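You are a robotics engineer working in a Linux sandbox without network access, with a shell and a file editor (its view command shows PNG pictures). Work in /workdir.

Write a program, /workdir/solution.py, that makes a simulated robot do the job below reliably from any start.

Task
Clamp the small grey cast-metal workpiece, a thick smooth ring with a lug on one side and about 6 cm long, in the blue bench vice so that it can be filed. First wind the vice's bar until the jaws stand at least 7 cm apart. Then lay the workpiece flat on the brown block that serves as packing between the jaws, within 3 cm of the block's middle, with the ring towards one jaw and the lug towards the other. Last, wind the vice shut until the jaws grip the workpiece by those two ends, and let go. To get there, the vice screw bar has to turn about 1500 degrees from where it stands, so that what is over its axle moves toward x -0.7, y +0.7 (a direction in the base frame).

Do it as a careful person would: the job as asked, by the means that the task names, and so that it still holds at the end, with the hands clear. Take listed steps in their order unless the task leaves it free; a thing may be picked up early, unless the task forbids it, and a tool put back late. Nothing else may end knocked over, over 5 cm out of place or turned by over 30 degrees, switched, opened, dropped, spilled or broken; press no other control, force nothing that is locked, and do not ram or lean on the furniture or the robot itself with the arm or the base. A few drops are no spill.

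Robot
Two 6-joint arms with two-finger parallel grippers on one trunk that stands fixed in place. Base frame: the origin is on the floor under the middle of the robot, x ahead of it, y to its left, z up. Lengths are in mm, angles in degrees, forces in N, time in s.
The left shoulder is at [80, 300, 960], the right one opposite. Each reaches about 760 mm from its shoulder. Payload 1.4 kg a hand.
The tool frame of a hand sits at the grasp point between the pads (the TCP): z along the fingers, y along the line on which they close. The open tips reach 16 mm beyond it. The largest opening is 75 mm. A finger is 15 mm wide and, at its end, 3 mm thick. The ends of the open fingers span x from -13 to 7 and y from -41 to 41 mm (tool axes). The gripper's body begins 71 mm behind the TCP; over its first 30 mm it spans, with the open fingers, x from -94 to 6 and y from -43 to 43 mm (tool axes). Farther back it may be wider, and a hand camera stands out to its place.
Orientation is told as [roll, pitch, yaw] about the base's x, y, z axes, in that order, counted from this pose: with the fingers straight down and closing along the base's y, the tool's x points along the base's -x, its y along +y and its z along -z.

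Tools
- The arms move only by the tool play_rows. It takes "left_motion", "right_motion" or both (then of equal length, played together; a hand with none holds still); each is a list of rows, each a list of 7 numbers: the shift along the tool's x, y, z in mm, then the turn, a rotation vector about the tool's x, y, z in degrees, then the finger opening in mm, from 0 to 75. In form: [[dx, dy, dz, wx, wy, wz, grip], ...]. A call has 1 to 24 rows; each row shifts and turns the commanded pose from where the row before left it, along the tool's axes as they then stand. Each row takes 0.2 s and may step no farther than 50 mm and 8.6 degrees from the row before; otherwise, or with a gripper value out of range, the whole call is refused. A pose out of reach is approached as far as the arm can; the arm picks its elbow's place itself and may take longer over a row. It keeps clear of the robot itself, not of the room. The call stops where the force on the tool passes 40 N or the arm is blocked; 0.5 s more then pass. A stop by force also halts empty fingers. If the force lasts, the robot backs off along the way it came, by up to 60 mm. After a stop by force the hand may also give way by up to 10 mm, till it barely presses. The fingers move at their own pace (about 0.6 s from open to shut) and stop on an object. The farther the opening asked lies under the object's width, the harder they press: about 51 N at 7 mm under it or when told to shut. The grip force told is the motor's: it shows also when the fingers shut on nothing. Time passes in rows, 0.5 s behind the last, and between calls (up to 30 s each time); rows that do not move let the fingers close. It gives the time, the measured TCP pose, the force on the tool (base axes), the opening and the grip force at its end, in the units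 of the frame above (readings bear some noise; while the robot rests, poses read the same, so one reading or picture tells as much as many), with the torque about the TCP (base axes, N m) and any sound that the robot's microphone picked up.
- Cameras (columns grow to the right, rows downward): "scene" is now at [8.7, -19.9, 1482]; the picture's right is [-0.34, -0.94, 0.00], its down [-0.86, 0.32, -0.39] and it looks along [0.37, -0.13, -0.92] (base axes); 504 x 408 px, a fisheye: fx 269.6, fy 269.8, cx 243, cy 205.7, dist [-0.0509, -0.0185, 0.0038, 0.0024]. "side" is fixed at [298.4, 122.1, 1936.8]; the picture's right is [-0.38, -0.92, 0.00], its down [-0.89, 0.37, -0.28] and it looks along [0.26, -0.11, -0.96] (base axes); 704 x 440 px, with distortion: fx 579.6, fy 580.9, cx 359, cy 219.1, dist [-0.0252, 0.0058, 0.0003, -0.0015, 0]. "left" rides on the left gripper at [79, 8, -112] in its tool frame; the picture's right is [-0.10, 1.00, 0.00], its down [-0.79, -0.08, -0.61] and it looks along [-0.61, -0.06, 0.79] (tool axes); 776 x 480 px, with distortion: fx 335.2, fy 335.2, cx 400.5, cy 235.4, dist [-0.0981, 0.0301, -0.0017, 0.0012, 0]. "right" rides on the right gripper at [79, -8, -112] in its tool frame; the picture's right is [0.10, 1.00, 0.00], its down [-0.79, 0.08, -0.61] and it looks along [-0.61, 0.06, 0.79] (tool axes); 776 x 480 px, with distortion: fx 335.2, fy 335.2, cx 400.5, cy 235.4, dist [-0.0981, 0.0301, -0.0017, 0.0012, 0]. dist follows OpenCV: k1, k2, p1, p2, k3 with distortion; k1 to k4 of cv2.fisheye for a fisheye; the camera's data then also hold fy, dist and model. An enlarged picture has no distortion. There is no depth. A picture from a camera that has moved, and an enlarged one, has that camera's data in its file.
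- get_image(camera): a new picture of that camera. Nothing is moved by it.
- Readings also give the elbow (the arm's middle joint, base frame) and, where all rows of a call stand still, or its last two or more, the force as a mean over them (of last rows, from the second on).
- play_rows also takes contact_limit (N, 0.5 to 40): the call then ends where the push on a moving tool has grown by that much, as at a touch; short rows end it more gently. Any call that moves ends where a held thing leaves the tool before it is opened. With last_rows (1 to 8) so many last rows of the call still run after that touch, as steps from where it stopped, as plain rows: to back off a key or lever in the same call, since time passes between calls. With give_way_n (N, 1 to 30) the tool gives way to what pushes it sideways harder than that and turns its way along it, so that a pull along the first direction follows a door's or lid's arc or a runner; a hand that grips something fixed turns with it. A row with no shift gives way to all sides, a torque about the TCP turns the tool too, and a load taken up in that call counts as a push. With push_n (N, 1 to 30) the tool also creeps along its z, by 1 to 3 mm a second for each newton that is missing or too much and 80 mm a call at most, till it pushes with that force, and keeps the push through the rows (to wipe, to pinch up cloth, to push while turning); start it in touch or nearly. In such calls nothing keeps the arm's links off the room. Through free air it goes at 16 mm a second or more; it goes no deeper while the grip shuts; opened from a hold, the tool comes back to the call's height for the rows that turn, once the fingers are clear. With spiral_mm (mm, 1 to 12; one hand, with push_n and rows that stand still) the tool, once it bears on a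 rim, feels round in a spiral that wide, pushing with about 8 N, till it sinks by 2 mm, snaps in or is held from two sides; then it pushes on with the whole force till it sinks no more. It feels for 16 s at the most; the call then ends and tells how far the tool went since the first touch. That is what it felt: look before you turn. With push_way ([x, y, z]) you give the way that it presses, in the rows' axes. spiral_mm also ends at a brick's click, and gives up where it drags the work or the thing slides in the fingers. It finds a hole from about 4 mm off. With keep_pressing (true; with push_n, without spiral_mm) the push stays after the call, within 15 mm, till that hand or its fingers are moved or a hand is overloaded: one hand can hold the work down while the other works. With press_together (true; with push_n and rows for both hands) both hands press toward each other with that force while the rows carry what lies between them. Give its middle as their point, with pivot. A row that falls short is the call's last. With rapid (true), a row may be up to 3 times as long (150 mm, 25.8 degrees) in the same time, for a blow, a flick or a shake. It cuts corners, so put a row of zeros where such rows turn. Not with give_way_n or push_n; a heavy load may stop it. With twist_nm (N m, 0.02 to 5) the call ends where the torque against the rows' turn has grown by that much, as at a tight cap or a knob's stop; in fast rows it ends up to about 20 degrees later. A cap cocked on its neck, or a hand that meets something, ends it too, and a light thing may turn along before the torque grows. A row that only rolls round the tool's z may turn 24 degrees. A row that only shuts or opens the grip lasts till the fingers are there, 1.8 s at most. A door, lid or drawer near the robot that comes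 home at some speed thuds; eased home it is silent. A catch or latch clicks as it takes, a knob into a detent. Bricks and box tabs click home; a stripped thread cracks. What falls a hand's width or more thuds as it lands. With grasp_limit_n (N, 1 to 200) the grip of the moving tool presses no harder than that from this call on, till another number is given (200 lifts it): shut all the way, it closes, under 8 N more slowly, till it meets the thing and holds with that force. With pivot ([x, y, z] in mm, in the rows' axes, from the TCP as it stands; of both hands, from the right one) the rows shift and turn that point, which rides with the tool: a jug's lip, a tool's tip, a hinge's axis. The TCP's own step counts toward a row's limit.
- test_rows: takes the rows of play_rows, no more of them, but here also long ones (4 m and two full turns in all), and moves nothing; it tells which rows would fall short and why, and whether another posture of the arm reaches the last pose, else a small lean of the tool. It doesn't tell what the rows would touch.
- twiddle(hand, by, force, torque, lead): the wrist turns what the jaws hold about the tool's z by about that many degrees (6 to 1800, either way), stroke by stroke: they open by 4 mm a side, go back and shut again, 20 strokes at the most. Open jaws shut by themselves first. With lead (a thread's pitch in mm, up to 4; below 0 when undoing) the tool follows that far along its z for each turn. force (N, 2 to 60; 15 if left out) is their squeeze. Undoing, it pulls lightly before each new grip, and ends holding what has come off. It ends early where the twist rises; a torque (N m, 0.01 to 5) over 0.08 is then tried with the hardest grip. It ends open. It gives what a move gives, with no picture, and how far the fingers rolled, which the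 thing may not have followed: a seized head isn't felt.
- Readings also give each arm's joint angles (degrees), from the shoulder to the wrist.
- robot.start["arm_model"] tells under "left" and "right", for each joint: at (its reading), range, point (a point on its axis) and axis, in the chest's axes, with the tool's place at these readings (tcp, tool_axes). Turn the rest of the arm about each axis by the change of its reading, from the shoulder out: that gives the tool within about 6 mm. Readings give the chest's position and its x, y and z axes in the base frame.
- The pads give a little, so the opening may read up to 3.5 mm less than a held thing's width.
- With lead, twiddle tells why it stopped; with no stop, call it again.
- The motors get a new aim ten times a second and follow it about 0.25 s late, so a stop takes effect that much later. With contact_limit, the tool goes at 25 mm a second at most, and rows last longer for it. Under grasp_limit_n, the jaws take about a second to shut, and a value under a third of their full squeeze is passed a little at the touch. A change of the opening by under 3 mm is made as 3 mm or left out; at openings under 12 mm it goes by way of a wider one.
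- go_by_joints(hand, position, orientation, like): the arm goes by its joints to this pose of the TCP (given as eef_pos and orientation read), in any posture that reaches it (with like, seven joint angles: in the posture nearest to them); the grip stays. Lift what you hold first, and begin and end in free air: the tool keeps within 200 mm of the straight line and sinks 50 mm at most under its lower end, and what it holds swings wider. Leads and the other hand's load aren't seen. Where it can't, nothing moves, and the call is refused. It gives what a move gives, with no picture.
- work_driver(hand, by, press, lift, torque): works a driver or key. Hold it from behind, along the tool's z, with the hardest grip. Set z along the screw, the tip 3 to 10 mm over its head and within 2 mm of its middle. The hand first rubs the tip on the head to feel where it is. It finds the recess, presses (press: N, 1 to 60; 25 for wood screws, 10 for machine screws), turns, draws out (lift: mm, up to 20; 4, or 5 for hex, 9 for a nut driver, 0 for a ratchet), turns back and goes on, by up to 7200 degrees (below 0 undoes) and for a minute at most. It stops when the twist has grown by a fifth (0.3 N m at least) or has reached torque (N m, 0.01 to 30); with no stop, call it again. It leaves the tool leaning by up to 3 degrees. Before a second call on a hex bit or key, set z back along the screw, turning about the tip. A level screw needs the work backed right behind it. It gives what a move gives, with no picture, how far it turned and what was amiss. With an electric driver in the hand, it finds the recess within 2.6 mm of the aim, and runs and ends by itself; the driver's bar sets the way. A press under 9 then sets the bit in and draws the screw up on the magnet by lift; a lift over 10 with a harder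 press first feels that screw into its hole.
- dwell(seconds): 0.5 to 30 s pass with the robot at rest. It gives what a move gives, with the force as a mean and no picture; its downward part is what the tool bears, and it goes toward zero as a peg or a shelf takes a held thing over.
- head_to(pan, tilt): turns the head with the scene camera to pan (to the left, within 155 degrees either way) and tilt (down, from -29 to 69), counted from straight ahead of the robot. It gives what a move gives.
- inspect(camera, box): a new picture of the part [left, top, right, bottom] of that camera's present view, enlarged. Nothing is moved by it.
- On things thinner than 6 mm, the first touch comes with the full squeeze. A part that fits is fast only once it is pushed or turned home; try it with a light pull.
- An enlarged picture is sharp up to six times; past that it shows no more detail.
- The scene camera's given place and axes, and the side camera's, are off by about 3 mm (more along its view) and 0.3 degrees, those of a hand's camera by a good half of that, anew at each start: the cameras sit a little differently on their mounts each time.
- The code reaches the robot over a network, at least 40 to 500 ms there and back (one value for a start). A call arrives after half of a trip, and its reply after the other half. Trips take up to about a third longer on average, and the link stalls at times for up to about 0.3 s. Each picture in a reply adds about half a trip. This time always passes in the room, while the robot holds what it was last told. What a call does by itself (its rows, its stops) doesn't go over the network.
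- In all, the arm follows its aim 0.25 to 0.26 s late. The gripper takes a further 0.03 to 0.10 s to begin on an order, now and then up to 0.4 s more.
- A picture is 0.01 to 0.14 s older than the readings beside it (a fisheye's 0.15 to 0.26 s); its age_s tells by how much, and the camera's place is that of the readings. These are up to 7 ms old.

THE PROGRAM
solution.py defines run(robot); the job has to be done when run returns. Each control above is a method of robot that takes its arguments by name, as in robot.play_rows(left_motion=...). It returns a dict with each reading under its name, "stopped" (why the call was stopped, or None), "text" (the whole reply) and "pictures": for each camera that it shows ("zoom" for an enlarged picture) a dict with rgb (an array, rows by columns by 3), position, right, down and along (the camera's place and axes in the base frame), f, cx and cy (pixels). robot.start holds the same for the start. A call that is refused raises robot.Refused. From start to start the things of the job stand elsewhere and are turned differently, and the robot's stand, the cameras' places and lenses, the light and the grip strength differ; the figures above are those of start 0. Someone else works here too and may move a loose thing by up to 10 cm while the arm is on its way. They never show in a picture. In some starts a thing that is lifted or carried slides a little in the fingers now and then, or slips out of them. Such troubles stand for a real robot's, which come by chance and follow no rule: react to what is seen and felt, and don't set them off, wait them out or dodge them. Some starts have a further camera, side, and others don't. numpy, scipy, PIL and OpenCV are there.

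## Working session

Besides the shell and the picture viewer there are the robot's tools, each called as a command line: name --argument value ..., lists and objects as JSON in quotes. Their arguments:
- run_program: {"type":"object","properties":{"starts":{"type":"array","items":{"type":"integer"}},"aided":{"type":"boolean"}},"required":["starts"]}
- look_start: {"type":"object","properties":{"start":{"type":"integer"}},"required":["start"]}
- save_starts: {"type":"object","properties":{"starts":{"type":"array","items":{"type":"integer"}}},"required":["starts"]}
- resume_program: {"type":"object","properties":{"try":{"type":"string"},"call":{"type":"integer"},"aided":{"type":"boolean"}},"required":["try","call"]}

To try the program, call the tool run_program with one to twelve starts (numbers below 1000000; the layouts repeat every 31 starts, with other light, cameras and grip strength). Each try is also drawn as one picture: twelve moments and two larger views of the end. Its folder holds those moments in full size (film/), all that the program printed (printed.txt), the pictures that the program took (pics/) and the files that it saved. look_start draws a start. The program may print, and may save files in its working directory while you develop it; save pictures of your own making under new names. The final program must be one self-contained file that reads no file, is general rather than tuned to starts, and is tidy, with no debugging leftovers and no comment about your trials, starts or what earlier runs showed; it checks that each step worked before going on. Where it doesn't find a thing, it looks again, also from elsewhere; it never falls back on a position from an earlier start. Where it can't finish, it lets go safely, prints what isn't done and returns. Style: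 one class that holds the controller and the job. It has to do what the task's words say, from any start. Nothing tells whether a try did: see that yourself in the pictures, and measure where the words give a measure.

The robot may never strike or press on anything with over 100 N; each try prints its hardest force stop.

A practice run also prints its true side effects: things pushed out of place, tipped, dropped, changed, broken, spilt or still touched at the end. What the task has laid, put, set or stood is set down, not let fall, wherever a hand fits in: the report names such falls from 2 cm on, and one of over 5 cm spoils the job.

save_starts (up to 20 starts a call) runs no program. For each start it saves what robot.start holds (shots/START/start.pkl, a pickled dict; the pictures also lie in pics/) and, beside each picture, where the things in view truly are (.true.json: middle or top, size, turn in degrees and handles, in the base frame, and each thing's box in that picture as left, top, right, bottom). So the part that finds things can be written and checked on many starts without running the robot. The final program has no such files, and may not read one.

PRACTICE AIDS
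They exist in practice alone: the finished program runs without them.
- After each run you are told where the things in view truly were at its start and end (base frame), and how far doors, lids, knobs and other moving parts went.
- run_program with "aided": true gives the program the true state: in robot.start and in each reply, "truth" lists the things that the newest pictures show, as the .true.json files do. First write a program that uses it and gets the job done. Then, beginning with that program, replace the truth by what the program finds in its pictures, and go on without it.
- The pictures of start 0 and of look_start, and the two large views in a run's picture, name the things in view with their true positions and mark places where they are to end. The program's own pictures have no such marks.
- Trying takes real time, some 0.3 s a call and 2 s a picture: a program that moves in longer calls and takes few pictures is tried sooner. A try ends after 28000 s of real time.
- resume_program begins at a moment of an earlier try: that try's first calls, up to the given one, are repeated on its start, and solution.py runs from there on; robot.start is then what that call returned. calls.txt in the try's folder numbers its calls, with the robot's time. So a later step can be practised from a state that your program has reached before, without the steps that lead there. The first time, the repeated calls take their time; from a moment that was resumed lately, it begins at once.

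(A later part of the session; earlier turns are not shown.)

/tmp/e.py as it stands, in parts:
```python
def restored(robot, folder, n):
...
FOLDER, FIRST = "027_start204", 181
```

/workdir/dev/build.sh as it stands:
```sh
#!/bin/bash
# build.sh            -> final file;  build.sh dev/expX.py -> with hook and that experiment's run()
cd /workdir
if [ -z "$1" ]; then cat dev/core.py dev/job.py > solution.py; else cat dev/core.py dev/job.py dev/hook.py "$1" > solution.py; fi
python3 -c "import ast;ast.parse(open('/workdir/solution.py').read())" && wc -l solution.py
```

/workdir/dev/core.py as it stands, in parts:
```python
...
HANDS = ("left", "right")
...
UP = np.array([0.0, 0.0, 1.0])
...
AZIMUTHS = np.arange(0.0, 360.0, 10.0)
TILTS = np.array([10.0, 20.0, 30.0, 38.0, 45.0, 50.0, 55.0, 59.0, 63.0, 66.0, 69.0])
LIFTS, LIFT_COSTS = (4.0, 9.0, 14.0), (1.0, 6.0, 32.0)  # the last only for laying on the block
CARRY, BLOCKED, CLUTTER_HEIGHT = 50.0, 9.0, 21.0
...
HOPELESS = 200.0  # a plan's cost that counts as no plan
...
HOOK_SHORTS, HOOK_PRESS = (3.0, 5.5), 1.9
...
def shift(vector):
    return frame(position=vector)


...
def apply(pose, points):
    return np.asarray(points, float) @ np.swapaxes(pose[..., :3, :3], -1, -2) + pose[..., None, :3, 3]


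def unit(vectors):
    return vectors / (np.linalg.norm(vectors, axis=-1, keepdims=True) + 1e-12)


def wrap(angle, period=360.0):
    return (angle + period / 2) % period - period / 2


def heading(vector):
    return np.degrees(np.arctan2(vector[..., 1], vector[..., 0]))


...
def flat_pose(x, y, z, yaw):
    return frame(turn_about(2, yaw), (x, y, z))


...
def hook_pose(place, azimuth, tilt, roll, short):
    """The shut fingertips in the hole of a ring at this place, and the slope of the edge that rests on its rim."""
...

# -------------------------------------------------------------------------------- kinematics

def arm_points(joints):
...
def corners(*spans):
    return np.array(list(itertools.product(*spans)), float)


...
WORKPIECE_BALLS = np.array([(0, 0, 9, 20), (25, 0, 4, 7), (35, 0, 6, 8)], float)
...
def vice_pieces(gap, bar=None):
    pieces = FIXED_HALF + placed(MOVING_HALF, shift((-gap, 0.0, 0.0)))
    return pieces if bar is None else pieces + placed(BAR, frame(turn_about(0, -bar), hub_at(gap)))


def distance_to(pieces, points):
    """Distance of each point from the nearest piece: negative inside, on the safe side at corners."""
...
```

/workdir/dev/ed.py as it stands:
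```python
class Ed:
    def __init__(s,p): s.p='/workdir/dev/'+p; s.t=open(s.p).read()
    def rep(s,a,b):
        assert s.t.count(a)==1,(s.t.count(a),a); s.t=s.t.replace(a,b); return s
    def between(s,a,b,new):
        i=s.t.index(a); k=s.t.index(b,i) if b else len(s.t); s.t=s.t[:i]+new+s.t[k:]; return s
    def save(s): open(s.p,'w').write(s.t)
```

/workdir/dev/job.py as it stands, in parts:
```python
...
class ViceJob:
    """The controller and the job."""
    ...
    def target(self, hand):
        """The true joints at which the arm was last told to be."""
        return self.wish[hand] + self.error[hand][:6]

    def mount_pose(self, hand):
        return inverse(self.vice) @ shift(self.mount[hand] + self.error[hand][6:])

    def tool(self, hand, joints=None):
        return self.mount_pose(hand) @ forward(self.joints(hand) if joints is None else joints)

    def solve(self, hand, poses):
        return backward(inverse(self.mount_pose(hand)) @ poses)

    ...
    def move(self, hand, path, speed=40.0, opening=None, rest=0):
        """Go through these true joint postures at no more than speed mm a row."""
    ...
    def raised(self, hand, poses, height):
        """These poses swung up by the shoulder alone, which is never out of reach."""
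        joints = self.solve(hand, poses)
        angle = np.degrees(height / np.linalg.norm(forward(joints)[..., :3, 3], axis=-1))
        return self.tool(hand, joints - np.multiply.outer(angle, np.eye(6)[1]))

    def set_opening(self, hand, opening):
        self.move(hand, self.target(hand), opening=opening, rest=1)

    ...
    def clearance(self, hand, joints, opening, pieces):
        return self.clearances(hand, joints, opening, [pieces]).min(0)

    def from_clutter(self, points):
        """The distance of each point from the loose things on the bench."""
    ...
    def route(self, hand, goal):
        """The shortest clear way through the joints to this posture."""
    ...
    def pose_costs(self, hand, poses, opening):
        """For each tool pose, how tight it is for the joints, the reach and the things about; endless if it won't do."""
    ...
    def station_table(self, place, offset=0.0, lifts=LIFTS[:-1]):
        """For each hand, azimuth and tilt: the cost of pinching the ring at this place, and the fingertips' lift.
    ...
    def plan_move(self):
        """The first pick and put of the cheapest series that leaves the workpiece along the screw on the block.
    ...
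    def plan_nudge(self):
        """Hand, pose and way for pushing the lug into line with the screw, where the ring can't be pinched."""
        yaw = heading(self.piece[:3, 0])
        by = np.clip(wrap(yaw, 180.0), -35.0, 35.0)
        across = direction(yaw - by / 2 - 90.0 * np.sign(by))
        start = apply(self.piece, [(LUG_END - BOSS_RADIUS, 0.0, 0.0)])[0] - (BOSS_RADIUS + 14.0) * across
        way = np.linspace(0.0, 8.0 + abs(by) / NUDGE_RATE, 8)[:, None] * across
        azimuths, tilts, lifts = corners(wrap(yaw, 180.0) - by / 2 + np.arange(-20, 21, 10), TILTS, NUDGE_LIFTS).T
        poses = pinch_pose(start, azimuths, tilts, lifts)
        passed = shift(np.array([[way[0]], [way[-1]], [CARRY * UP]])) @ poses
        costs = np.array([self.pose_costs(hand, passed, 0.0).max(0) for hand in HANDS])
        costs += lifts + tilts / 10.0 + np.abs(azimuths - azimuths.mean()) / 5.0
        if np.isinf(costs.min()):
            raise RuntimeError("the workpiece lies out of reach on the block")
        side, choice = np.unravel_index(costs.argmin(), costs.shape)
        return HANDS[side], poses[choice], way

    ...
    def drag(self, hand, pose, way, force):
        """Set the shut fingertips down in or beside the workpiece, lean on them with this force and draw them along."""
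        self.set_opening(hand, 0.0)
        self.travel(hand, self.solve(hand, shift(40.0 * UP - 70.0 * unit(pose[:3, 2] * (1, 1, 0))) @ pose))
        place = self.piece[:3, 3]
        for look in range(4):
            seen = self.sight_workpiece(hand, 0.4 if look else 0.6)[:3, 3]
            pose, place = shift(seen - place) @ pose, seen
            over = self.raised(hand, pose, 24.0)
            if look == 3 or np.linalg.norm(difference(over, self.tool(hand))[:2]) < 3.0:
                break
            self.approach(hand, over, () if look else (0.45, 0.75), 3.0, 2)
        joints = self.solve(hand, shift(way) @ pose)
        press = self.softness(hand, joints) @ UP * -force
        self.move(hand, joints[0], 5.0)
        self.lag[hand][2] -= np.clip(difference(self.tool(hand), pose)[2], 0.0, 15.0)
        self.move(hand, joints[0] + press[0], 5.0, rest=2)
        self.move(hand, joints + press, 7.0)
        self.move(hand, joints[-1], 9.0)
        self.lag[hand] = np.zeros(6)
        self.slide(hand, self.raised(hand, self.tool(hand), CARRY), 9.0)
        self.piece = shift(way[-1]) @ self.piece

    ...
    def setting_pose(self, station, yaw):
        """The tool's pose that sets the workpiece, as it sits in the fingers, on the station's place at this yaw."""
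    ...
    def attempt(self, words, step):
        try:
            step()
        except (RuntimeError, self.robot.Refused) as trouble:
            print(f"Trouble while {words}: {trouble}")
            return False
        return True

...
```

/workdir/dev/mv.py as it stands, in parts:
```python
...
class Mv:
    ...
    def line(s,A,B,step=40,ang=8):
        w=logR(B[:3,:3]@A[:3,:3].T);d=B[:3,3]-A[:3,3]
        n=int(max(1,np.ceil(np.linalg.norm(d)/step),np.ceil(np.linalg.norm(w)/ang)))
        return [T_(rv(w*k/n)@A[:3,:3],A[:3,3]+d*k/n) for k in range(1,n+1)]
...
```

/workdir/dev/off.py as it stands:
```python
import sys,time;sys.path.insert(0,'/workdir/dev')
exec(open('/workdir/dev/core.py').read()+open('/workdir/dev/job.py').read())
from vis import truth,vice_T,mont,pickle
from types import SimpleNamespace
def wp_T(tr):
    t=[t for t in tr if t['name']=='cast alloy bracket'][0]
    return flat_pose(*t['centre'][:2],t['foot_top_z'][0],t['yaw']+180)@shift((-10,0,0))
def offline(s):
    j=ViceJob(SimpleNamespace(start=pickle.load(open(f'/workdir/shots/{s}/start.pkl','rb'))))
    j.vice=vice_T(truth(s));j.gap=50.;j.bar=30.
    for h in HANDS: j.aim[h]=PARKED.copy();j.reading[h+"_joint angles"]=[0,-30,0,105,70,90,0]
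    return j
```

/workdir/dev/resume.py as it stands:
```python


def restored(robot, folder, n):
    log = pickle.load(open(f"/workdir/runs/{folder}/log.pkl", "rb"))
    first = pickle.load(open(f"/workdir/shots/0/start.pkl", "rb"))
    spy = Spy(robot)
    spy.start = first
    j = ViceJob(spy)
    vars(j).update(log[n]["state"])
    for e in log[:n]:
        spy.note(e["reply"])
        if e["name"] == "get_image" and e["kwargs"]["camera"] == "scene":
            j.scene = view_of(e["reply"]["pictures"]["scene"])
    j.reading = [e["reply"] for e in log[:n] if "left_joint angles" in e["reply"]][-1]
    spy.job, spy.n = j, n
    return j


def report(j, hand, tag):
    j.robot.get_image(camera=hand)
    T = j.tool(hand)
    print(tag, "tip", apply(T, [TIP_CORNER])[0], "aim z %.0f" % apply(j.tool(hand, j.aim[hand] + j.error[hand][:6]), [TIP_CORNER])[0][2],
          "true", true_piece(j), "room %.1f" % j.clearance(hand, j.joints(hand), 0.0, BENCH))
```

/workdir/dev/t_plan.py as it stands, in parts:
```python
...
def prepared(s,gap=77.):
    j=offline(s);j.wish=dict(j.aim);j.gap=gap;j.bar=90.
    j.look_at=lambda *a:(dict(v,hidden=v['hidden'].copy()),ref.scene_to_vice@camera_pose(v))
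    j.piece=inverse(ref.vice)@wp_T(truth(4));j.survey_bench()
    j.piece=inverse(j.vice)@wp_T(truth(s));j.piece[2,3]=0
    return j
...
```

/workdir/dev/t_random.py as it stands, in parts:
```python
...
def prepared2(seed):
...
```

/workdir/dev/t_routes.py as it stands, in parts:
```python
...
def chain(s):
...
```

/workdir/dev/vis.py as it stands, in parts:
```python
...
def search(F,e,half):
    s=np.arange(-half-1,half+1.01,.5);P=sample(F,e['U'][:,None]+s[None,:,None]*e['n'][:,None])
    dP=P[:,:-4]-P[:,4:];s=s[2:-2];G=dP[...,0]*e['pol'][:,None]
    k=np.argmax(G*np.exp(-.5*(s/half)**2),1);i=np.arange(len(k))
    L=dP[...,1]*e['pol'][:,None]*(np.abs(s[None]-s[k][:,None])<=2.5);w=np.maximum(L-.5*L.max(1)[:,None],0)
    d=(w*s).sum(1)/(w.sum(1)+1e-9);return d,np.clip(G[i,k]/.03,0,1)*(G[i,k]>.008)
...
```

```bash
cd /workdir/dev; export OMP_NUM_THREADS=1; grep -E "L(1019|1051|1060|1078|1080) " /tmp/rand1.txt | cut -c1-250; cat > t_fail.py <<'EOF'
import sys
seeds=[int(a) for a in sys.argv[1:]];sys.argv=['',0,0]
from t_random import *
for seed in seeds:
    j=prepared2(seed);print()
    pick,put,yaw,cost,st=j.plan_move()
    print('  cost',cost,'stage costs',st.round())
    print('  stages',[tuple(s[:2].astype(int).tolist()) for s in j.stages])
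    here=j.station_table(j.piece[:3,3])[0]
    for side,h in enumerate(HANDS):
        ok=np.isfinite(here[side]).any(1)
        print('  ',h,'dist %.0f'%np.linalg.norm(j.piece[:3,3]-j.mount_pose(h)[:3,3]),'outward %.0f'%heading(j.piece[:3,3]-j.mount_pose(h)[:3,3]),'pinch az',wrap(AZIMUTHS[ok]),end=' ')
        outward=heading(j.piece[:3,3]-j.mount_pose(h)[:3,3])
        aside,tilts,rolls,shorts=corners(range(-40,41,4),range(30,73,2),range(-75,76,15),HOOK_SHORTS).T
        poses,slopes_=hook_pose(j.piece[:3,3],outward+aside,tilts,rolls,shorts)
        c=j.pose_costs(h,poses,0.0);f=np.isfinite(c)
        print('hooks',f.sum(),(aside[f].min(),aside[f].max(),tilts[f].min(),tilts[f].max(),slopes_[f].max()) if f.any() else '')
        for x in (-28.,-48.):
            t=j.station_table(np.array([x,0,92.]),lifts=LIFTS)[0][side]
            print('       block x',x,'az',wrap(AZIMUTHS[np.isfinite(t).any(1)]),'tilts',TILTS[np.isfinite(t).any(0)])
EOF
python3 t_fail.py 1019 1051 1078 1060 1080
```

```text
V [ 547. -120.    0.] p [183. 116.] yaw 74 d 720 L1019 NODRAG homes 0.0 -40.0
V [ 597. -220.    0.] p [175.  88.] yaw 11 d 718 L1051 NODRAG homes 0.0 -50.0
V [549. -83. -45.] p [110. 120.] yaw -145 d 677 L1060 NODRAG homes 0.0 0.0
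V [ 547. -120.    0.] p [170. 105.] yaw -127 d 704 L1078 NODRAG homes 0.0 -40.0
V [549. -83. -45.] p [ 89. 114.] yaw 118 d 663 L1080 NODRAG homes 0.0 0.0
V [ 547. -120.    0.] p [183. 116.] yaw 74 d 720 
  cost inf stage costs [200.  46.  42.  48.  47.  48.  49.  46.  45.  43.  44.  46.  46.  45.  45. 200.]
  stages [(24, 202), (40, 186), (56, 170), (22, 172), (38, 156), (22, 140), (22, 116), (44, 134), (62, 148), (62, 192), (78, 176), (84, 154), (92, 194), (76, 210), (58, 116), (70, 268)]
   left dist 742 outward -24 pinch az [] hooks 779 (np.float64(-40.0), np.float64(20.0), np.float64(54.0), np.float64(72.0), np.float64(21.90781331190924))
       block x -28.0 az [  0. -50. -40. -30. -20. -10.] tilts [45. 50. 55. 59. 63. 66. 69.]
       block x -48.0 az [-10.] tilts [50. 55.]
   right dist 739 outward 24 pinch az [] hooks 0 
       block x -28.0 az [  0.  10.  20.  30.  40.  50. -40. -30. -20. -10.] tilts [30. 38. 45. 50. 55. 59. 63. 66. 69.]
       block x -48.0 az [  0.  10.  20.  30. -30. -20. -10.] tilts [30. 38. 45. 50. 55.]
V [ 597. -220.    0.] p [175.  88.] yaw 11 d 718 
  cost inf stage costs [53. 45. 30. 31. 26. 88. 24. 28. 40. 29. 25. 30. 26. 37. 48. 32.]
  stages [(22, 116), (38, 132), (54, 148), (22, 148), (38, 164), (54, 116), (60, 170), (22, 180), (70, 132), (76, 154), (44, 186), (22, 204), (82, 176), (92, 138), (86, 116), (98, 160)]
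   left dist 838 outward -31 pinch az [] hooks 0 
       block x -28.0 az [] tilts []
       block x -48.0 az [] tilts []
   right dist 737 outward 13 pinch az [] hooks 0 
       block x -28.0 az [  0.  10.  20.  30.  40.  50. -50. -40. -30. -20. -10.] tilts [30. 38. 45. 50. 55. 59. 63. 66. 69.]
       block x -48.0 az [  0.  10.  20.  30. -30. -20. -10.] tilts [30. 38. 45. 50. 55.]
V [ 547. -120.    0.] p [170. 105.] yaw -127 d 704 
  cost inf stage costs [ 30.  28.  29.  32.  34.  48. 200.  48.  37.  28.  30.  38.  31.  31. 200. 160.]
  stages [(24, 202), (40, 186), (56, 170), (22, 172), (38, 156), (22, 140), (22, 116), (44, 134), (62, 148), (62, 192), (78, 176), (84, 154), (92, 194), (76, 210), (58, 116), (70, 268)]
   left dist 734 outward -26 pinch az [] hooks 866 (np.float64(-40.0), np.float64(24.0), np.float64(52.0), np.float64(72.0), np.float64(29.9999999999669))
       block x -28.0 az [  0. -50. -40. -30. -20. -10.] tilts [45. 50. 55. 59. 63. 66. 69.]
       block x -48.0 az [-10.] tilts [50. 55.]
   right dist 722 outward 23 pinch az [] hooks 0 
       block x -28.0 az [  0.  10.  20.  30.  40.  50. -40. -30. -20. -10.] tilts [30. 38. 45. 50. 55. 59. 63. 66. 69.]
       block x -48.0 az [  0.  10.  20.  30. -30. -20. -10.] tilts [30. 38. 45. 50. 55.]
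V [549. -83. -45.] p [110. 120.] yaw -145 d 677 
  cost inf stage costs [132.  94. 200.  44.  92. 200.  40.  58.  37. 200.  44. 200. 200.  34. 200. 200.]
  stages [(22, 116), (38, 132), (54, 116), (54, 148), (70, 132), (86, 116), (22, 148), (84, 150), (38, 164), (100, 134), (68, 166), (114, 116), (116, 150), (22, 180), (146, 106), (130, 132)]
   left dist 758 outward 15 pinch az [] hooks 11 (np.float64(-12.0), np.float64(-8.0), np.float64(68.0), np.float64(72.0), np.float64(5.823437863286732))
       block x -28.0 az [  0.  10.  20.  30.  40.  50. -40. -30. -20. -10.] tilts [45. 50. 55. 59. 63. 66. 69.]
       block x -48.0 az [  0.  10. -10.] tilts [38. 45. 50. 55.]
   right dist 695 outward 64 pinch az [] hooks 0 
       block x -28.0 az [10. 20. 30. 40. 50.] tilts [38. 45. 50. 55. 59. 63. 66.]
       block x -48.0 az [130.] tilts [50. 55.]
V [549. -83. -45.] p [ 89. 114.] yaw 118 d 663 
  cost inf stage costs [ 56.  91. 200. 124. 131. 200.  85. 166.  91. 200. 165. 200. 200.  91. 200. 200.]
  stages [(22, 116), (38, 132), (54, 116), (54, 148), (70, 132), (86, 116), (22, 148), (84, 150), (38, 164), (100, 134), (68, 166), (114, 116), (116, 150), (22, 180), (146, 106), (130, 132)]
   left dist 736 outward 15 pinch az [] hooks 70 (np.float64(-32.0), np.float64(-8.0), np.float64(62.0), np.float64(72.0), np.float64(20.017850985695823))
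       block x -28.0 az [  0.  10.  20.  30.  40.  50. -40. -30. -20. -10.] tilts [45. 50. 55. 59. 63. 66. 69.]
       block x -48.0 az [  0.  10. -10.] tilts [38. 45. 50. 55.]
   right dist 681 outward 65 pinch az [] hooks 0 
       block x -28.0 az [10. 20. 30. 40. 50.] tilts [38. 45. 50. 55. 59. 63. 66.]
       block x -48.0 az [130.] tilts [50. 55.]
```

```bash
cd /workdir/dev; export OMP_NUM_THREADS=1; python3 - <<'EOF'
from ed import Ed
j=Ed('job.py')
j.between('''    def plan_drag(self, stage_costs):''','''    def plan_nudge(self):''','''    def hooks(self, hand):
        """This hand's best poses with the fingertips in the ring's hole, each with its cost, azimuth and edge's slope."""
        place = self.piece[:3, 3]
        outward = heading(place - self.mount_pose(hand)[:3, 3])
        aside, tilts, rolls, shorts = corners(range(-40, 41, 4), range(30, 73, 2), range(-75, 76, 15), HOOK_SHORTS).T
        poses, rises = hook_pose(place, outward + aside, tilts, rolls, shorts)
        costs = 0.3 * self.pose_costs(hand, poses, 0.0) - 4.0 * np.sqrt(np.clip(rises, 0.0, 45.0))
        costs += np.abs(aside) / 20.0 + 1.5 * shorts
        sides = [np.where(side, costs, np.inf) for side in (rolls > 0, rolls <= 0)]
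        return [(poses[k], costs[k], outward + aside[k], rises[k])
                for side in sides for k in np.argsort(side)[:20] if np.isfinite(side[k])]

    def free_way(self, hand, pose, stage):
        """Shifts that draw the hooked ring straight towards this place, as far as it and the hand pass freely."""
        way = np.linspace(0.0, 1.0, 12)[:, None] * (stage - self.piece[:3, 3]) * (1, 1, 0)
        balls = apply(self.piece, WORKPIECE_BALLS[:, :3]) + way[:, None]
        room = np.minimum(distance_to(vice_pieces(self.gap), balls), self.from_clutter(balls)) - WORKPIECE_BALLS[:, 3]
        passing = self.clearance(hand, self.solve(hand, shift(way) @ pose), 0.0, [])
        free = (room > np.minimum(room[0], 5.0) - 1.0).all(1) & (passing > min(passing[0], 11.0) - 1.0)
        return way[np.cumprod(free & np.isfinite(self.pose_costs(hand, shift(way) @ pose, 0.0))) > 0]

    def plan_drag(self, stage_costs):
        """Hand, hooking pose and way for drawing the ring to a place from which it is easily pinched."""
        place = self.piece[:3, 3]
        stages = [(stage, onward) for stage, onward in zip(self.stages, stage_costs) if onward < HOPELESS]
        for hand in sorted(HANDS, key=lambda hand: np.linalg.norm(place - self.mount_pose(hand)[:3, 3])):
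            drags = []
            for (pose, cost, azimuth, rise), (stage, onward) in itertools.product(self.hooks(hand), stages):
                way = self.free_way(hand, pose, stage)
                askew = wrap(heading(place - stage) - azimuth) / (20.0 + rise)
                if np.linalg.norm(way[-1]) > 20.0:
                    left_over = np.linalg.norm(stage - place - way[-1])
                    drags.append((cost + onward + 0.5 * left_over + 5.0 * askew**2, pose, way))
            if drags:
                return hand, *min(drags, key=lambda drag: drag[0])[1:]
        raise RuntimeError("the workpiece or its place on the block is out of reach")

''')
j.save()
EOF
cat > t_r2.py <<'EOF'
import sys
seeds=[int(a) for a in sys.argv[1:]];sys.argv=['',0,0]
from t_random import *
for s in seeds: t_routes.chain(s)
EOF
python3 t_r2.py 1019 1051 1078 1060 1080 1043 | cut -c1-330; python3 t_routes.py 4 5 16 17 20 21 23 29 | cut -c1-250
```

```text
V [ 547. -120.    0.] p [183. 116.] yaw 74 d 720 L1019 drag l1 l1 [l [ 56. 170. 0.] az-66 t50 l4>l [-28. 14. 92.] az-10 t50 l4 44] l1 l3e10 l1 [r [-28. 14. 92.] az-20 t38 l4>r [-28. 0. 92.] az30 t38 l4 21] r1 r2e10 r1 homes 0.0 -40.0
V [ 597. -220.    0.] p [175.  88.] yaw 11 d 718 L1051 NODRAG homes 0.0 -50.0
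V [ 547. -120.    0.] p [170. 105.] yaw -127 d 704 L1078 drag l1 l1 [r [ 62. 192. 0.] az23 t50 l4>r [-28. 0. 92.] az-30 t45 l4 26] r2:9(g0 24) r3e11 r1 homes 0.0 -40.0
V [549. -83. -45.] p [110. 120.] yaw -145 d 677 L1060 drag NOWAY l2:14(g2 -1) [l [ 22. 148. 0.] az5 t55 l4>l [-28. 0. 92.] az-30 t50 l9 31] l1 l2e12 l1 homes 0.0 0.0
V [549. -83. -45.] p [ 89. 114.] yaw 118 d 663 L1080 drag l1 l1 [l [ 22. 116. 0.] az-32 t66 l4>l [-28. 0. 92.] az30 t55 l9 44] l1 l3e12 l1 homes 0.0 0.0
V [ 547. -170.    0.] p [190. 104.] yaw 32 d 704 L1043 drag r2e-10 r2 drag r2e15:3(g0 19) r2 [r [ 38. 188. 0.] az32 t45 l4>r [-48. 0. 92.] az0 t38 l4 22] r2e5 r3e9:9(g0 22) r1 homes 0.0 -50.0
L4 drag l1 l1 [l [ 58. 196. 0.] az18 t50 l4>l [-28. 0. 92.] az-30 t50 l9 28] l1 l2e11 l1 homes 0.0 -20.0
L5 drag l1 l1 drag l1 l1 [l [ 26. 200. 0.] az32 t55 l4>l [-28. 14. 92.] az-30 t55 l9 42] l1 l3e11 l1 homes 0.0 -10.0
L16 drag l1 l1 [l [ 58. 176. 0.] az-49 t63 l4>l [ 58. 176. 0.] az10 t63 l4 49] l1 l2 l1 [r [ 58. 176. 0.] az0 t55 l4>r [-28. 0. 92.] az30 t45 l4 28] r2 r2e12 r1 homes 0.0 -50.0
L17 drag l1 l1 [l [166. 143. 0.] az-52 t55 l4>l [ 56. 158. 0.] az-20 t55 l4 62] l1 l2 l1 [r [ 56. 158. 0.] az-20 t69 l4>r [-28. 14. 92.] az0 t63 l9 40] r2 r3e11 r1 homes 10.0 0.0
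L20 drag r2 r2 [r [ 22. 204. 0.] az35 t50 l4>r [-28. 0. 92.] az-30 t45 l4 25] r2 r3e12:10(g0 25) r1 homes 0.0 -50.0
L21 drag l1 l1 [l [ 62. 192. 0.] az29 t50 l4>l [-28. 14. 92.] az-40 t45 l4 36] l1 l3e11 l1 homes 0.0 -40.0
L23 drag l1 l1 [l [ 46. 194. 0.] az25 t45 l4>l [-48. 0. 92.] az0 t45 l4 24] l1 l2e6 l1 homes 0.0 0.0
L29 drag l1 l1 [l [ 76. 210. 0.] az-8 t50 l4>l [-48. 14. 92.] az0 t50 l9 35] l1 l3e8 l1 homes 0.0 -20.0
```

```bash
cd /workdir/dev; export OMP_NUM_THREADS=1; python3 - <<'EOF'
from ed import Ed
j=Ed('job.py');c=Ed('core.py')
c.rep('''# -------------------------------------------------------------------------------- kinematics
''','''def before_drag(pose):
    """The pose from which the shut hand looks at the workpiece before it comes in to this pose."""
    return shift(40.0 * UP - 70.0 * unit(pose[..., :3, 2] * (1, 1, 0))) @ pose


# -------------------------------------------------------------------------------- kinematics
''')
j.rep('''self.solve(hand, shift(40.0 * UP - 70.0 * unit(pose[:3, 2] * (1, 1, 0))) @ pose))''','''self.solve(hand, before_drag(pose)))''')
j.rep('''        costs += np.abs(aside) / 20.0 + 1.5 * shorts
''','''        costs += 0.1 * self.pose_costs(hand, before_drag(poses), 0.0) + np.abs(aside) / 20.0 + 1.5 * shorts
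''')
j.rep('''        passed = shift(np.array([[way[0]], [way[-1]], [CARRY * UP]])) @ poses
''','''        passed = np.array([poses, shift(way[-1]) @ poses, shift(CARRY * UP) @ poses, before_drag(poses)])
''')
j.save();c.save()
EOF
python3 t_r2.py 1019 1078 1060 1080 1043 | cut -c1-330; python3 t_routes.py 4 5 16 17 20 21 23 29 | cut -c1-250; cat t_nudge.py; python3 t_nudge.py | head -30
```

```text
V [ 547. -120.    0.] p [183. 116.] yaw 74 d 720 L1019 drag l1 l1 [l [ 56. 170. 0.] az-66 t50 l4>l [-28. 14. 92.] az-10 t50 l4 44] l1 l3e10 l1 [r [-28. 14. 92.] az-20 t38 l4>r [-28. 0. 92.] az30 t38 l4 21] r1 r2e10 r1 homes 0.0 -40.0
V [ 547. -120.    0.] p [170. 105.] yaw -127 d 704 L1078 drag l1 l1 [r [ 62. 192. 0.] az23 t50 l4>r [-28. 0. 92.] az-30 t45 l4 26] r2:9(g0 24) r3e11 r1 homes 0.0 -40.0
V [549. -83. -45.] p [110. 120.] yaw -145 d 677 L1060 drag NOWAY l2:14(g2 -1) [l [ 22. 148. 0.] az5 t55 l4>l [-28. 0. 92.] az-30 t50 l9 31] l1 l2e12 l1 homes 0.0 0.0
V [549. -83. -45.] p [ 89. 114.] yaw 118 d 663 L1080 drag l1 l1 [l [ 22. 116. 0.] az-32 t66 l4>l [-28. 0. 92.] az30 t55 l9 44] l1 l3e12 l1 homes 0.0 0.0
V [ 547. -170.    0.] p [190. 104.] yaw 32 d 704 L1043 drag l1 l1 [r [ 58. 200. 0.] az32 t45 l4>r [-48. 0. 92.] az0 t38 l4 23] r2e5 r2e9:8(g0 27) r1 homes 0.0 -50.0
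L4 drag l1 l1 [l [ 58. 196. 0.] az18 t50 l4>l [-28. 0. 92.] az-30 t50 l9 28] l1 l2e11 l1 homes 0.0 -20.0
L5 drag l1 l1 drag l1 l1 [l [ 26. 200. 0.] az32 t55 l4>l [-28. 14. 92.] az-30 t55 l9 42] l1 l3e11 l1 homes 0.0 -10.0
L16 drag l1 l1 [l [ 58. 176. 0.] az-49 t63 l4>l [ 58. 176. 0.] az10 t63 l4 49] l1 l2 l1 [r [ 58. 176. 0.] az0 t55 l4>r [-28. 0. 92.] az30 t45 l4 28] r2 r2e12 r1 homes 0.0 -50.0
L17 drag l1 l1 [l [166. 143. 0.] az-52 t55 l4>l [ 56. 158. 0.] az-20 t55 l4 62] l1 l2 l1 [r [ 56. 158. 0.] az-20 t69 l4>r [-28. 14. 92.] az0 t63 l9 40] r2 r3e11 r1 homes 10.0 0.0
L20 drag r2 r2 [r [ 22. 204. 0.] az35 t50 l4>r [-28. 0. 92.] az-30 t45 l4 25] r2 r3e12:10(g0 25) r1 homes 0.0 -50.0
L21 drag l1 l1 [l [ 62. 192. 0.] az29 t50 l4>l [-28. 14. 92.] az-40 t45 l4 36] l1 l3e11 l1 homes 0.0 -40.0
L23 drag l1 l1 [l [ 46. 194. 0.] az25 t45 l4>l [-48. 0. 92.] az0 t45 l4 24] l1 l2e6 l1 homes 0.0 0.0
L29 drag l1 l1 [l [ 76. 210. 0.] az-8 t50 l4>l [-48. 14. 92.] az0 t50 l9 35] l1 l3e8 l1 homes 0.0 -20.0
from t_plan import *
for s,sense,y in ((7,1,14),(8,1,14),(11,1,14),(18,1,14),(23,1,0),(25,1,14),(29,1,14),(17,-1,14),(24,-1,14)):
    j=prepared(s);out='L%2d'%s
    for e in (10,-10,17,-17,35,-35,70):
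        j.piece=flat_pose(-56 if sense>0 else -36,y,92,e+90*(1-sense))
        try:
            h,p,w=j.plan_nudge();out+=' | %s az%3.0f t%2.0f l%1.0f'%(h[0],heading(p[:3,2]),np.degrees(np.arccos(-p[2,2])),apply(p,[TIP_CORNER])[0,2]-92)
        except RuntimeError: out+=' |      none     '
    print(out)
L 7 | r az  5 t59 l5 | r az -5 t63 l5 | r az  8 t59 l8 | r az -8 t59 l5 | r az -3 t55 l5 | r az-18 t59 l8 |      none     
L 8 | r az  5 t50 l5 | r az -5 t45 l5 | r az  8 t45 l5 | r az -8 t45 l5 | r az 18 t45 l5 | r az-18 t45 l5 |      none     
L11 | r az  5 t50 l5 | r az -5 t45 l5 | r az  8 t45 l5 | r az -8 t45 l5 | r az 18 t45 l5 | r az-18 t45 l5 |      none     
L18 | r az  5 t55 l5 | r az -5 t55 l5 | r az  8 t55 l5 | r az -8 t55 l5 | r az 18 t50 l5 | r az -7 t50 l5 |      none     
L23 | r az  5 t50 l5 | r az -5 t50 l5 | r az  8 t50 l5 | r az -8 t50 l5 | r az 18 t50 l5 | r az-18 t50 l5 |      none     
L25 | r az  5 t50 l5 | r az -5 t45 l5 | r az  8 t45 l5 | r az -8 t45 l5 | r az 18 t45 l5 | r az-18 t45 l5 |      none     
L29 | r az  5 t50 l5 | r az -5 t45 l5 | r az  8 t45 l5 | r az -8 t45 l5 | r az 18 t45 l5 | r az-18 t45 l5 |      none     
L17 |      none      |      none      |      none      |      none      |      none      |      none      |      none     
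L24 |      none      |      none      |      none      |      none      |      none      |      none      |      none     
```

```bash
cd /workdir/dev; export OMP_NUM_THREADS=1; cp job.py /tmp/job1.py; python3 - <<'EOF'
from ed import Ed
Ed('job.py').rep(", shift(CARRY * UP) @ poses, before_drag(poses)])",", shift(CARRY * UP) @ poses])").save()
EOF
python3 t_nudge.py | tail -3; cp /tmp/job1.py job.py
cat > t_n2.py <<'EOF'
from t_plan import *
for s in (17,24,18,7,27,5):
  for sense,x in ((-1,-30),(-1,-36),(1,-48),(1,-54)):
    j=prepared(s);out='L%2d x%d'%(s,x)
    for e in (10,-10,17,-17):
        j.piece=flat_pose(x,14,92,e+90*(1-sense));r=j.plan_move()
        if np.isfinite(r[3]): out+=' | %.0f %s az%.0f t%.0f l%.0f > z%.0f'%(r[3],r[0].hand[0],wrap(r[0].azimuth),r[0].tilt,r[0].lift,r[1].place[2]);continue
        try: j.plan_nudge();out+=' | nudge'
        except RuntimeError: out+=' | NONE'
    print(out,flush=True)
EOF
python3 t_n2.py
```

```text
L29 | r az  5 t50 l5 | r az -5 t45 l5 | r az  8 t45 l5 | r az -8 t45 l5 | r az 18 t45 l5 | r az-18 t45 l5 |      none     
L17 |      none      |      none      |      none      |      none      |      none      |      none      |      none     
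L24 |      none      |      none      |      none      |      none      |      none      |      none      |      none     
L17 x-30 | 53 r az0 t63 l9 > z92 | 55 r az-10 t59 l9 > z92 | 74 r az-3 t63 l9 > z92 | 78 r az-7 t59 l9 > z0
L17 x-36 | NONE | NONE | 82 r az-3 t59 l9 > z92 | NONE
L17 x-48 | nudge | NONE | nudge | NONE
L17 x-54 | nudge | NONE | nudge | NONE
L24 x-30 | 54 r az0 t63 l9 > z92 | 55 r az-10 t59 l9 > z92 | 74 r az-3 t63 l9 > z92 | 78 r az-7 t59 l9 > z0
L24 x-36 | NONE | NONE | 82 r az-3 t59 l9 > z92 | NONE
L24 x-48 | nudge | NONE | nudge | NONE
L24 x-54 | nudge | NONE | nudge | NONE
L18 x-30 | 22 r az10 t50 l4 > z92 | 21 r az0 t50 l4 > z92 | 22 r az7 t50 l4 > z92 | 22 r az-7 t50 l4 > z92
L18 x-36 | 22 r az0 t50 l4 > z92 | 22 r az0 t50 l4 > z92 | 26 r az17 t45 l4 > z92 | 25 r az3 t45 l4 > z92
L18 x-48 | 34 r az10 t45 l9 > z92 | 34 r az0 t45 l4 > z92 | 43 r az7 t45 l9 > z92 | 71 r az3 t45 l4 > z92
L18 x-54 | 44 r az0 t45 l9 > z92 | 42 r az0 t45 l9 > z92 | 77 r az-3 t45 l9 > z92 | 75 r az3 t45 l9 > z92
L 7 x-30 | 30 r az0 t55 l4 > z92 | 31 r az-10 t55 l4 > z92 | 35 r az7 t55 l4 > z92 | 36 r az-17 t55 l9 > z92
L 7 x-36 | 32 r az0 t55 l4 > z92 | 36 r az-10 t55 l9 > z92 | 39 r az-3 t55 l4 > z92 | 38 r az-17 t55 l9 > z92
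L 7 x-48 | 70 r az0 t50 l9 > z92 | 73 r az0 t50 l9 > z92 | nudge | nudge
L 7 x-54 | nudge | nudge | nudge | nudge
L27 x-30 | 20 r az10 t45 l4 > z92 | 21 r az0 t45 l4 > z92 | 21 r az7 t45 l4 > z92 | 21 r az-7 t45 l4 > z92
L27 x-36 | 21 r az0 t45 l4 > z92 | 20 r az0 t45 l4 > z92 | 23 r az7 t45 l4 > z92 | 23 r az3 t45 l4 > z92
L27 x-48 | 30 r az10 t38 l9 > z92 | 31 r az0 t45 l4 > z92 | 34 r az17 t38 l9 > z92 | 39 r az-7 t45 l9 > z92
L27 x-54 | 41 r az0 t45 l9 > z92 | 39 r az0 t45 l9 > z92 | 45 r az7 t38 l9 > z92 | 62 r az3 t38 l9 > z92
L 5 x-30 | 22 r az10 t50 l4 > z92 | 21 r az0 t50 l4 > z92 | 22 r az7 t50 l4 > z92 | 22 r az-7 t50 l4 > z92
L 5 x-36 | 22 r az0 t50 l4 > z92 | 22 r az0 t50 l4 > z92 | 26 r az17 t45 l4 > z92 | 25 r az3 t45 l4 > z92
L 5 x-48 | 34 r az10 t45 l9 > z92 | 34 r az0 t45 l4 > z92 | 43 r az7 t45 l9 > z92 | 71 r az3 t45 l4 > z92
L 5 x-54 | 44 r az0 t45 l9 > z92 | 42 r az0 t45 l9 > z92 | 77 r az-3 t45 l9 > z92 | 75 r az3 t45 l9 > z92
```

```bash
cd /workdir/dev; export OMP_NUM_THREADS=1; python3 - <<'EOF'
from ed import Ed
j=Ed('job.py')
j.rep('''        except (RuntimeError, self.robot.Refused) as trouble:
''','''        except Exception as trouble:  # whatever it was, the hands must still let go and draw back
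''')
j.save()
EOF
cat > exp11.py <<'EOF'


def run(robot):
    import io, contextlib
    j = restored(robot, FOLDER, FIRST)
    ViceJob.fold_arms = lambda self: None
    events = ["moved", "slip at once", "slip on the way"]
    plain_pick, plain_put = ViceJob.pick_up, ViceJob.put_down
    def pick_up(self, station):
        if events and events[0] == "moved":
            print("== test:", events.pop(0))
            self.piece = shift((-15.0, 45.0, 0.0)) @ self.piece
            station = station._replace(place=self.piece[:3, 3])
        plain_pick(self, station)
    def put_down(self, station, yaw):
        hand = station.hand
        if events:
            event = events.pop(0)
            print("== test:", event)
            if event == "slip on the way":
                way = self.route(hand, self.solve(hand, self.raised(hand, self.setting_pose(station, yaw), CARRY)))
                self.move(hand, self.target(hand) + PART * (way[0] - self.target(hand)), 25.0)
                print("   at", (self.tool(hand) @ self.held[hand])[:3, 3])
            self.set_opening(hand, 45.0)
            self.set_opening(hand, 0.0)
            self.aim[hand] = self.wish[hand] = self.aim[hand]
            raise RuntimeError("the held thing left the tool")
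        plain_put(self, station, yaw)
    ViceJob.pick_up, ViceJob.put_down = pick_up, put_down
    text = io.StringIO()
    with contextlib.redirect_stdout(text):
        try:
            j.run()
        except Exception:
            traceback.print_exc(file=text)
    open("trace.txt", "w").write(text.getvalue())
    print("\n".join(line[:170] for line in text.getvalue().split("\n") if not re.search("push_bar|sight_|hand fit|track|approach|pick_up", line))[-3000:])
    j.robot.save()
EOF
grep -n "measure_vice" ../runs/035_start425/trace.txt | head -1; (cat resume.py exp11.py; echo 'PART = 0.6; FOLDER, FIRST = "035_start425", '$(grep -o "^#[0-9]* t=[0-9]* measure_vice" ../runs/035_start425/trace.txt | head -1 | grep -o "^#[0-9]*" | tr -d '#')) > /tmp/e.py; tail -1 /tmp/e.py; ./build.sh /tmp/e.py
```

```text
29:#45 t=77 measure_vice: 76.6, 79.5, [None, None]
PART = 0.6; FOLDER, FIRST = "035_start425", 45
1784 solution.py
```

```bash
cd /workdir && ls && cat dev/build.sh && cat dev/resume.py && cat dev/exp11.py && wc -l solution.py dev/core.py dev/job.py
```

```text
dev
mont.py
pics
runs
shots
solution.py
start0
summ.py
v
#!/bin/bash
# build.sh            -> final file;  build.sh dev/expX.py -> with hook and that experiment's run()
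cd /workdir
if [ -z "$1" ]; then cat dev/core.py dev/job.py > solution.py; else cat dev/core.py dev/job.py dev/hook.py "$1" > solution.py; fi
python3 -c "import ast;ast.parse(open('/workdir/solution.py').read())" && wc -l solution.py


def restored(robot, folder, n):
    log = pickle.load(open(f"/workdir/runs/{folder}/log.pkl", "rb"))
    first = pickle.load(open(f"/workdir/shots/0/start.pkl", "rb"))
    spy = Spy(robot)
    spy.start = first
    j = ViceJob(spy)
    vars(j).update(log[n]["state"])
    for e in log[:n]:
        spy.note(e["reply"])
        if e["name"] == "get_image" and e["kwargs"]["camera"] == "scene":
            j.scene = view_of(e["reply"]["pictures"]["scene"])
    j.reading = [e["reply"] for e in log[:n] if "left_joint angles" in e["reply"]][-1]
    spy.job, spy.n = j, n
    return j


def report(j, hand, tag):
    j.robot.get_image(camera=hand)
    T = j.tool(hand)
    print(tag, "tip", apply(T, [TIP_CORNER])[0], "aim z %.0f" % apply(j.tool(hand, j.aim[hand] + j.error[hand][:6]), [TIP_CORNER])[0][2],
          "true", true_piece(j), "room %.1f" % j.clearance(hand, j.joints(hand), 0.0, BENCH))


def run(robot):
    import io, contextlib
    j = restored(robot, FOLDER, FIRST)
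    ViceJob.fold_arms = lambda self: None
    events = ["moved", "slip at once", "slip on the way"]
    plain_pick, plain_put = ViceJob.pick_up, ViceJob.put_down
    def pick_up(self, station):
        if events and events[0] == "moved":
            print("== test:", events.pop(0))
            self.piece = shift((-15.0, 45.0, 0.0)) @ self.piece
            station = station._replace(place=self.piece[:3, 3])
        plain_pick(self, station)
    def put_down(self, station, yaw):
        hand = station.hand
        if events:
            event = events.pop(0)
            print("== test:", event)
            if event == "slip on the way":
                way = self.route(hand, self.solve(hand, self.raised(hand, self.setting_pose(station, yaw), CARRY)))
                self.move(hand, self.target(hand) + PART * (way[0] - self.target(hand)), 25.0)
                print("   at", (self.tool(hand) @ self.held[hand])[:3, 3])
            self.set_opening(hand, 45.0)
            self.set_opening(hand, 0.0)
            self.aim[hand] = self.wish[hand] = self.aim[hand]
            raise RuntimeError("the held thing left the tool")
        plain_put(self, station, yaw)
    ViceJob.pick_up, ViceJob.put_down = pick_up, put_down
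    text = io.StringIO()
    with contextlib.redirect_stdout(text):
        try:
            j.run()
        except Exception:
            traceback.print_exc(file=text)
    open("trace.txt", "w").write(text.getvalue())
    print("\n".join(line[:170] for line in text.getvalue().split("\n") if not re.search("push_bar|sight_|hand fit|track|approach|pick_up", line))[-3000:])
    j.robot.save()
  1784 solution.py
   758 dev/core.py
   853 dev/job.py
  3395 total
```

resume_program --try "035_start425" --call 45 --aided true

```text
start 425: the program ran to its end; ended at 302 s after 126 calls; force stops 0; side effects: none; picture: runs/036_start425/film.png
truly, at the start (base frame, mm): vice screw bar middle [425.0, -120.0, 914.0], turned to 3000.0 degrees (shut 0.0, open 200.0); cast alloy bracket middle [626.0, 15.0, 877.0], turned -39.0 degrees; sanding block middle [522.0, -120.0, 945.0], turned -90.0 degrees; front wheel axle middle [580.0, 209.0, 878.0], turned 0.0 degrees; vice jaw middle [500.0, -120.0, 938.0], slid to 50.0 (shut 0.0, open 80.0); axle nut middle [580.0, 117.0, 878.0], turned 0.0 degrees; greasy drive sprocket middle [640.0, 210.0, 873.0], turned -90.0 degrees; kitchen scale tare button middle [794.0, 165.0, 887.0], slid to -0.0 (shut 0.0, open 2.0); red sorting tray middle [770.0, -520.0, 978.0], turned -90.0 degrees
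truly, at the end (base frame, mm): vice screw bar middle [416.0, -120.0, 914.0], turned to 3532.3 degrees (shut 0.0, open 200.0); cast alloy bracket middle [519.0, -124.0, 969.0], turned 0.0 degrees; sanding block middle [515.0, -115.0, 945.0], turned -87.0 degrees; front wheel axle middle [580.0, 209.0, 878.0], turned 0.0 degrees; axle nut middle [580.0, 117.0, 878.0], turned 0.0 degrees; vice jaw middle [491.0, -120.0, 938.0], slid to 58.9 (shut 0.0, open 80.0); greasy drive sprocket middle [640.0, 210.0, 873.0], turned -90.0 degrees
truly, parts that move: vice screw bar turns from 0 (shut) to 200 (open) degrees: 3000 at the start, 3000 to 4489.7 on the way, 3532.3 at the end; vice jaw slides from 0 (shut) to 80 (open) mm: 50 at the start, 50 to 74.8 on the way, 58.9 at the end; kitchen scale tare button slides from 0 (shut) to 2 (open) mm: -0 at the start, -0 to -0 on the way, -0 at the end; bench grinder switch turns from -7 (shut) to 7 (open) degrees: -7 at the start, -7 to -7 on the way, -7 at the end
#46 t=77 find_workpiece: [ 86.7, 128.1, -0. , 142. , 0. ], true, [ 84.9, 128.7, 0. , 141. , 18. , 0. ]
#47 t=77 plan_move: 26.0, l [ 86.7 128.1 -0. ] az-48 t50 l4, l [-28.3 14. 92. ] az-10 t50 l4, 180.0
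== test: moved
Trouble while laying the workpiece on the block: the workpiece is not where it was seen
#51 t=90 measure_vice: 76.7, 79.5, [4489.7, 74.8]
#52 t=90 find_workpiece: [ 86.8, 128.1, -0. , 142.2, 0. ], true, [ 84.9, 128.7, 0. , 141. , 18. , 0. ]
#53 t=90 plan_move: 31.0, r [ 86.8 128.1 -0. ] az-18 t63 l4, r [-28.4 0. 92. ] az20 t50 l9, 180.0
== test: slip at once
Trouble while laying the workpiece on the block: the held thing left the tool
#66 t=121 measure_vice: 76.7, 79.5, [4489.7, 74.8]
#67 t=121 find_workpiece: [ 74.4, 119.7, 0. , 128.3, 0. ], true, [ 72.3, 120.1, 0. , 128. , 18. , 0. ]
#68 t=121 plan_move: 37.0, l [ 74.4 119.7 0. ] az-62 t55 l4, l [-28.4 14. 92. ] az-10 t55 l4, 180.0
== test: slip on the way
   at [ 67.  137.1  54. ]
Trouble while laying the workpiece on the block: the held thing left the tool
#80 t=147 measure_vice: 76.7, 79.5, [4489.7, 74.8]
#81 t=147 find_workpiece: [ 68.1, 140.5, 0. , 120.5, 0. ], true, [ 66.2, 141.3, 0. , 120. , 18. , 0. ]
#82 t=147 plan_move: 37.0, r [ 68.1 140.5 0. ] az-10 t55 l4, r [-28.4 0. 92. ] az40 t45 l4, 180.0
#98 t=182 put_down: [-26.5, 0.4, 92. , 179.9, 0. ], true, [-23.9, 3.6, 92. , 172. , 18. , 0. ]
#100 t=185 find_workpiece: [-22.8, 3.3, 92. , 171.5, 0. ], true, [-23.9, 3.6, 92. , 172. , 18. , 0. ]
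#101 t=185 plan_move: 20.0, r [-22.8 3.3 92. ] az-8 t38 l4, r [-28.4 0. 92. ] az0 t38 l4, 180.0
#117 t=214 put_down: [ -28.1, -1.2, 92. , -180. , 0. ], true, [-31.8, -3.5, 92. , 177. , 18. , 0. ]
#119 t=217 find_workpiece: [-30.3, -3.8, 92. , 177. , 0. ], true, [-31.8, -3.5, 92. , 177. , 18. , 0. ]
#153 t=274 measure_vice: 60.5, 22.5, [3533.1, 58.9]
#171 t=301 measure_vice: 60.5, 22.5, [3532.3, 58.9]
The workpiece is clamped in the vice.
```

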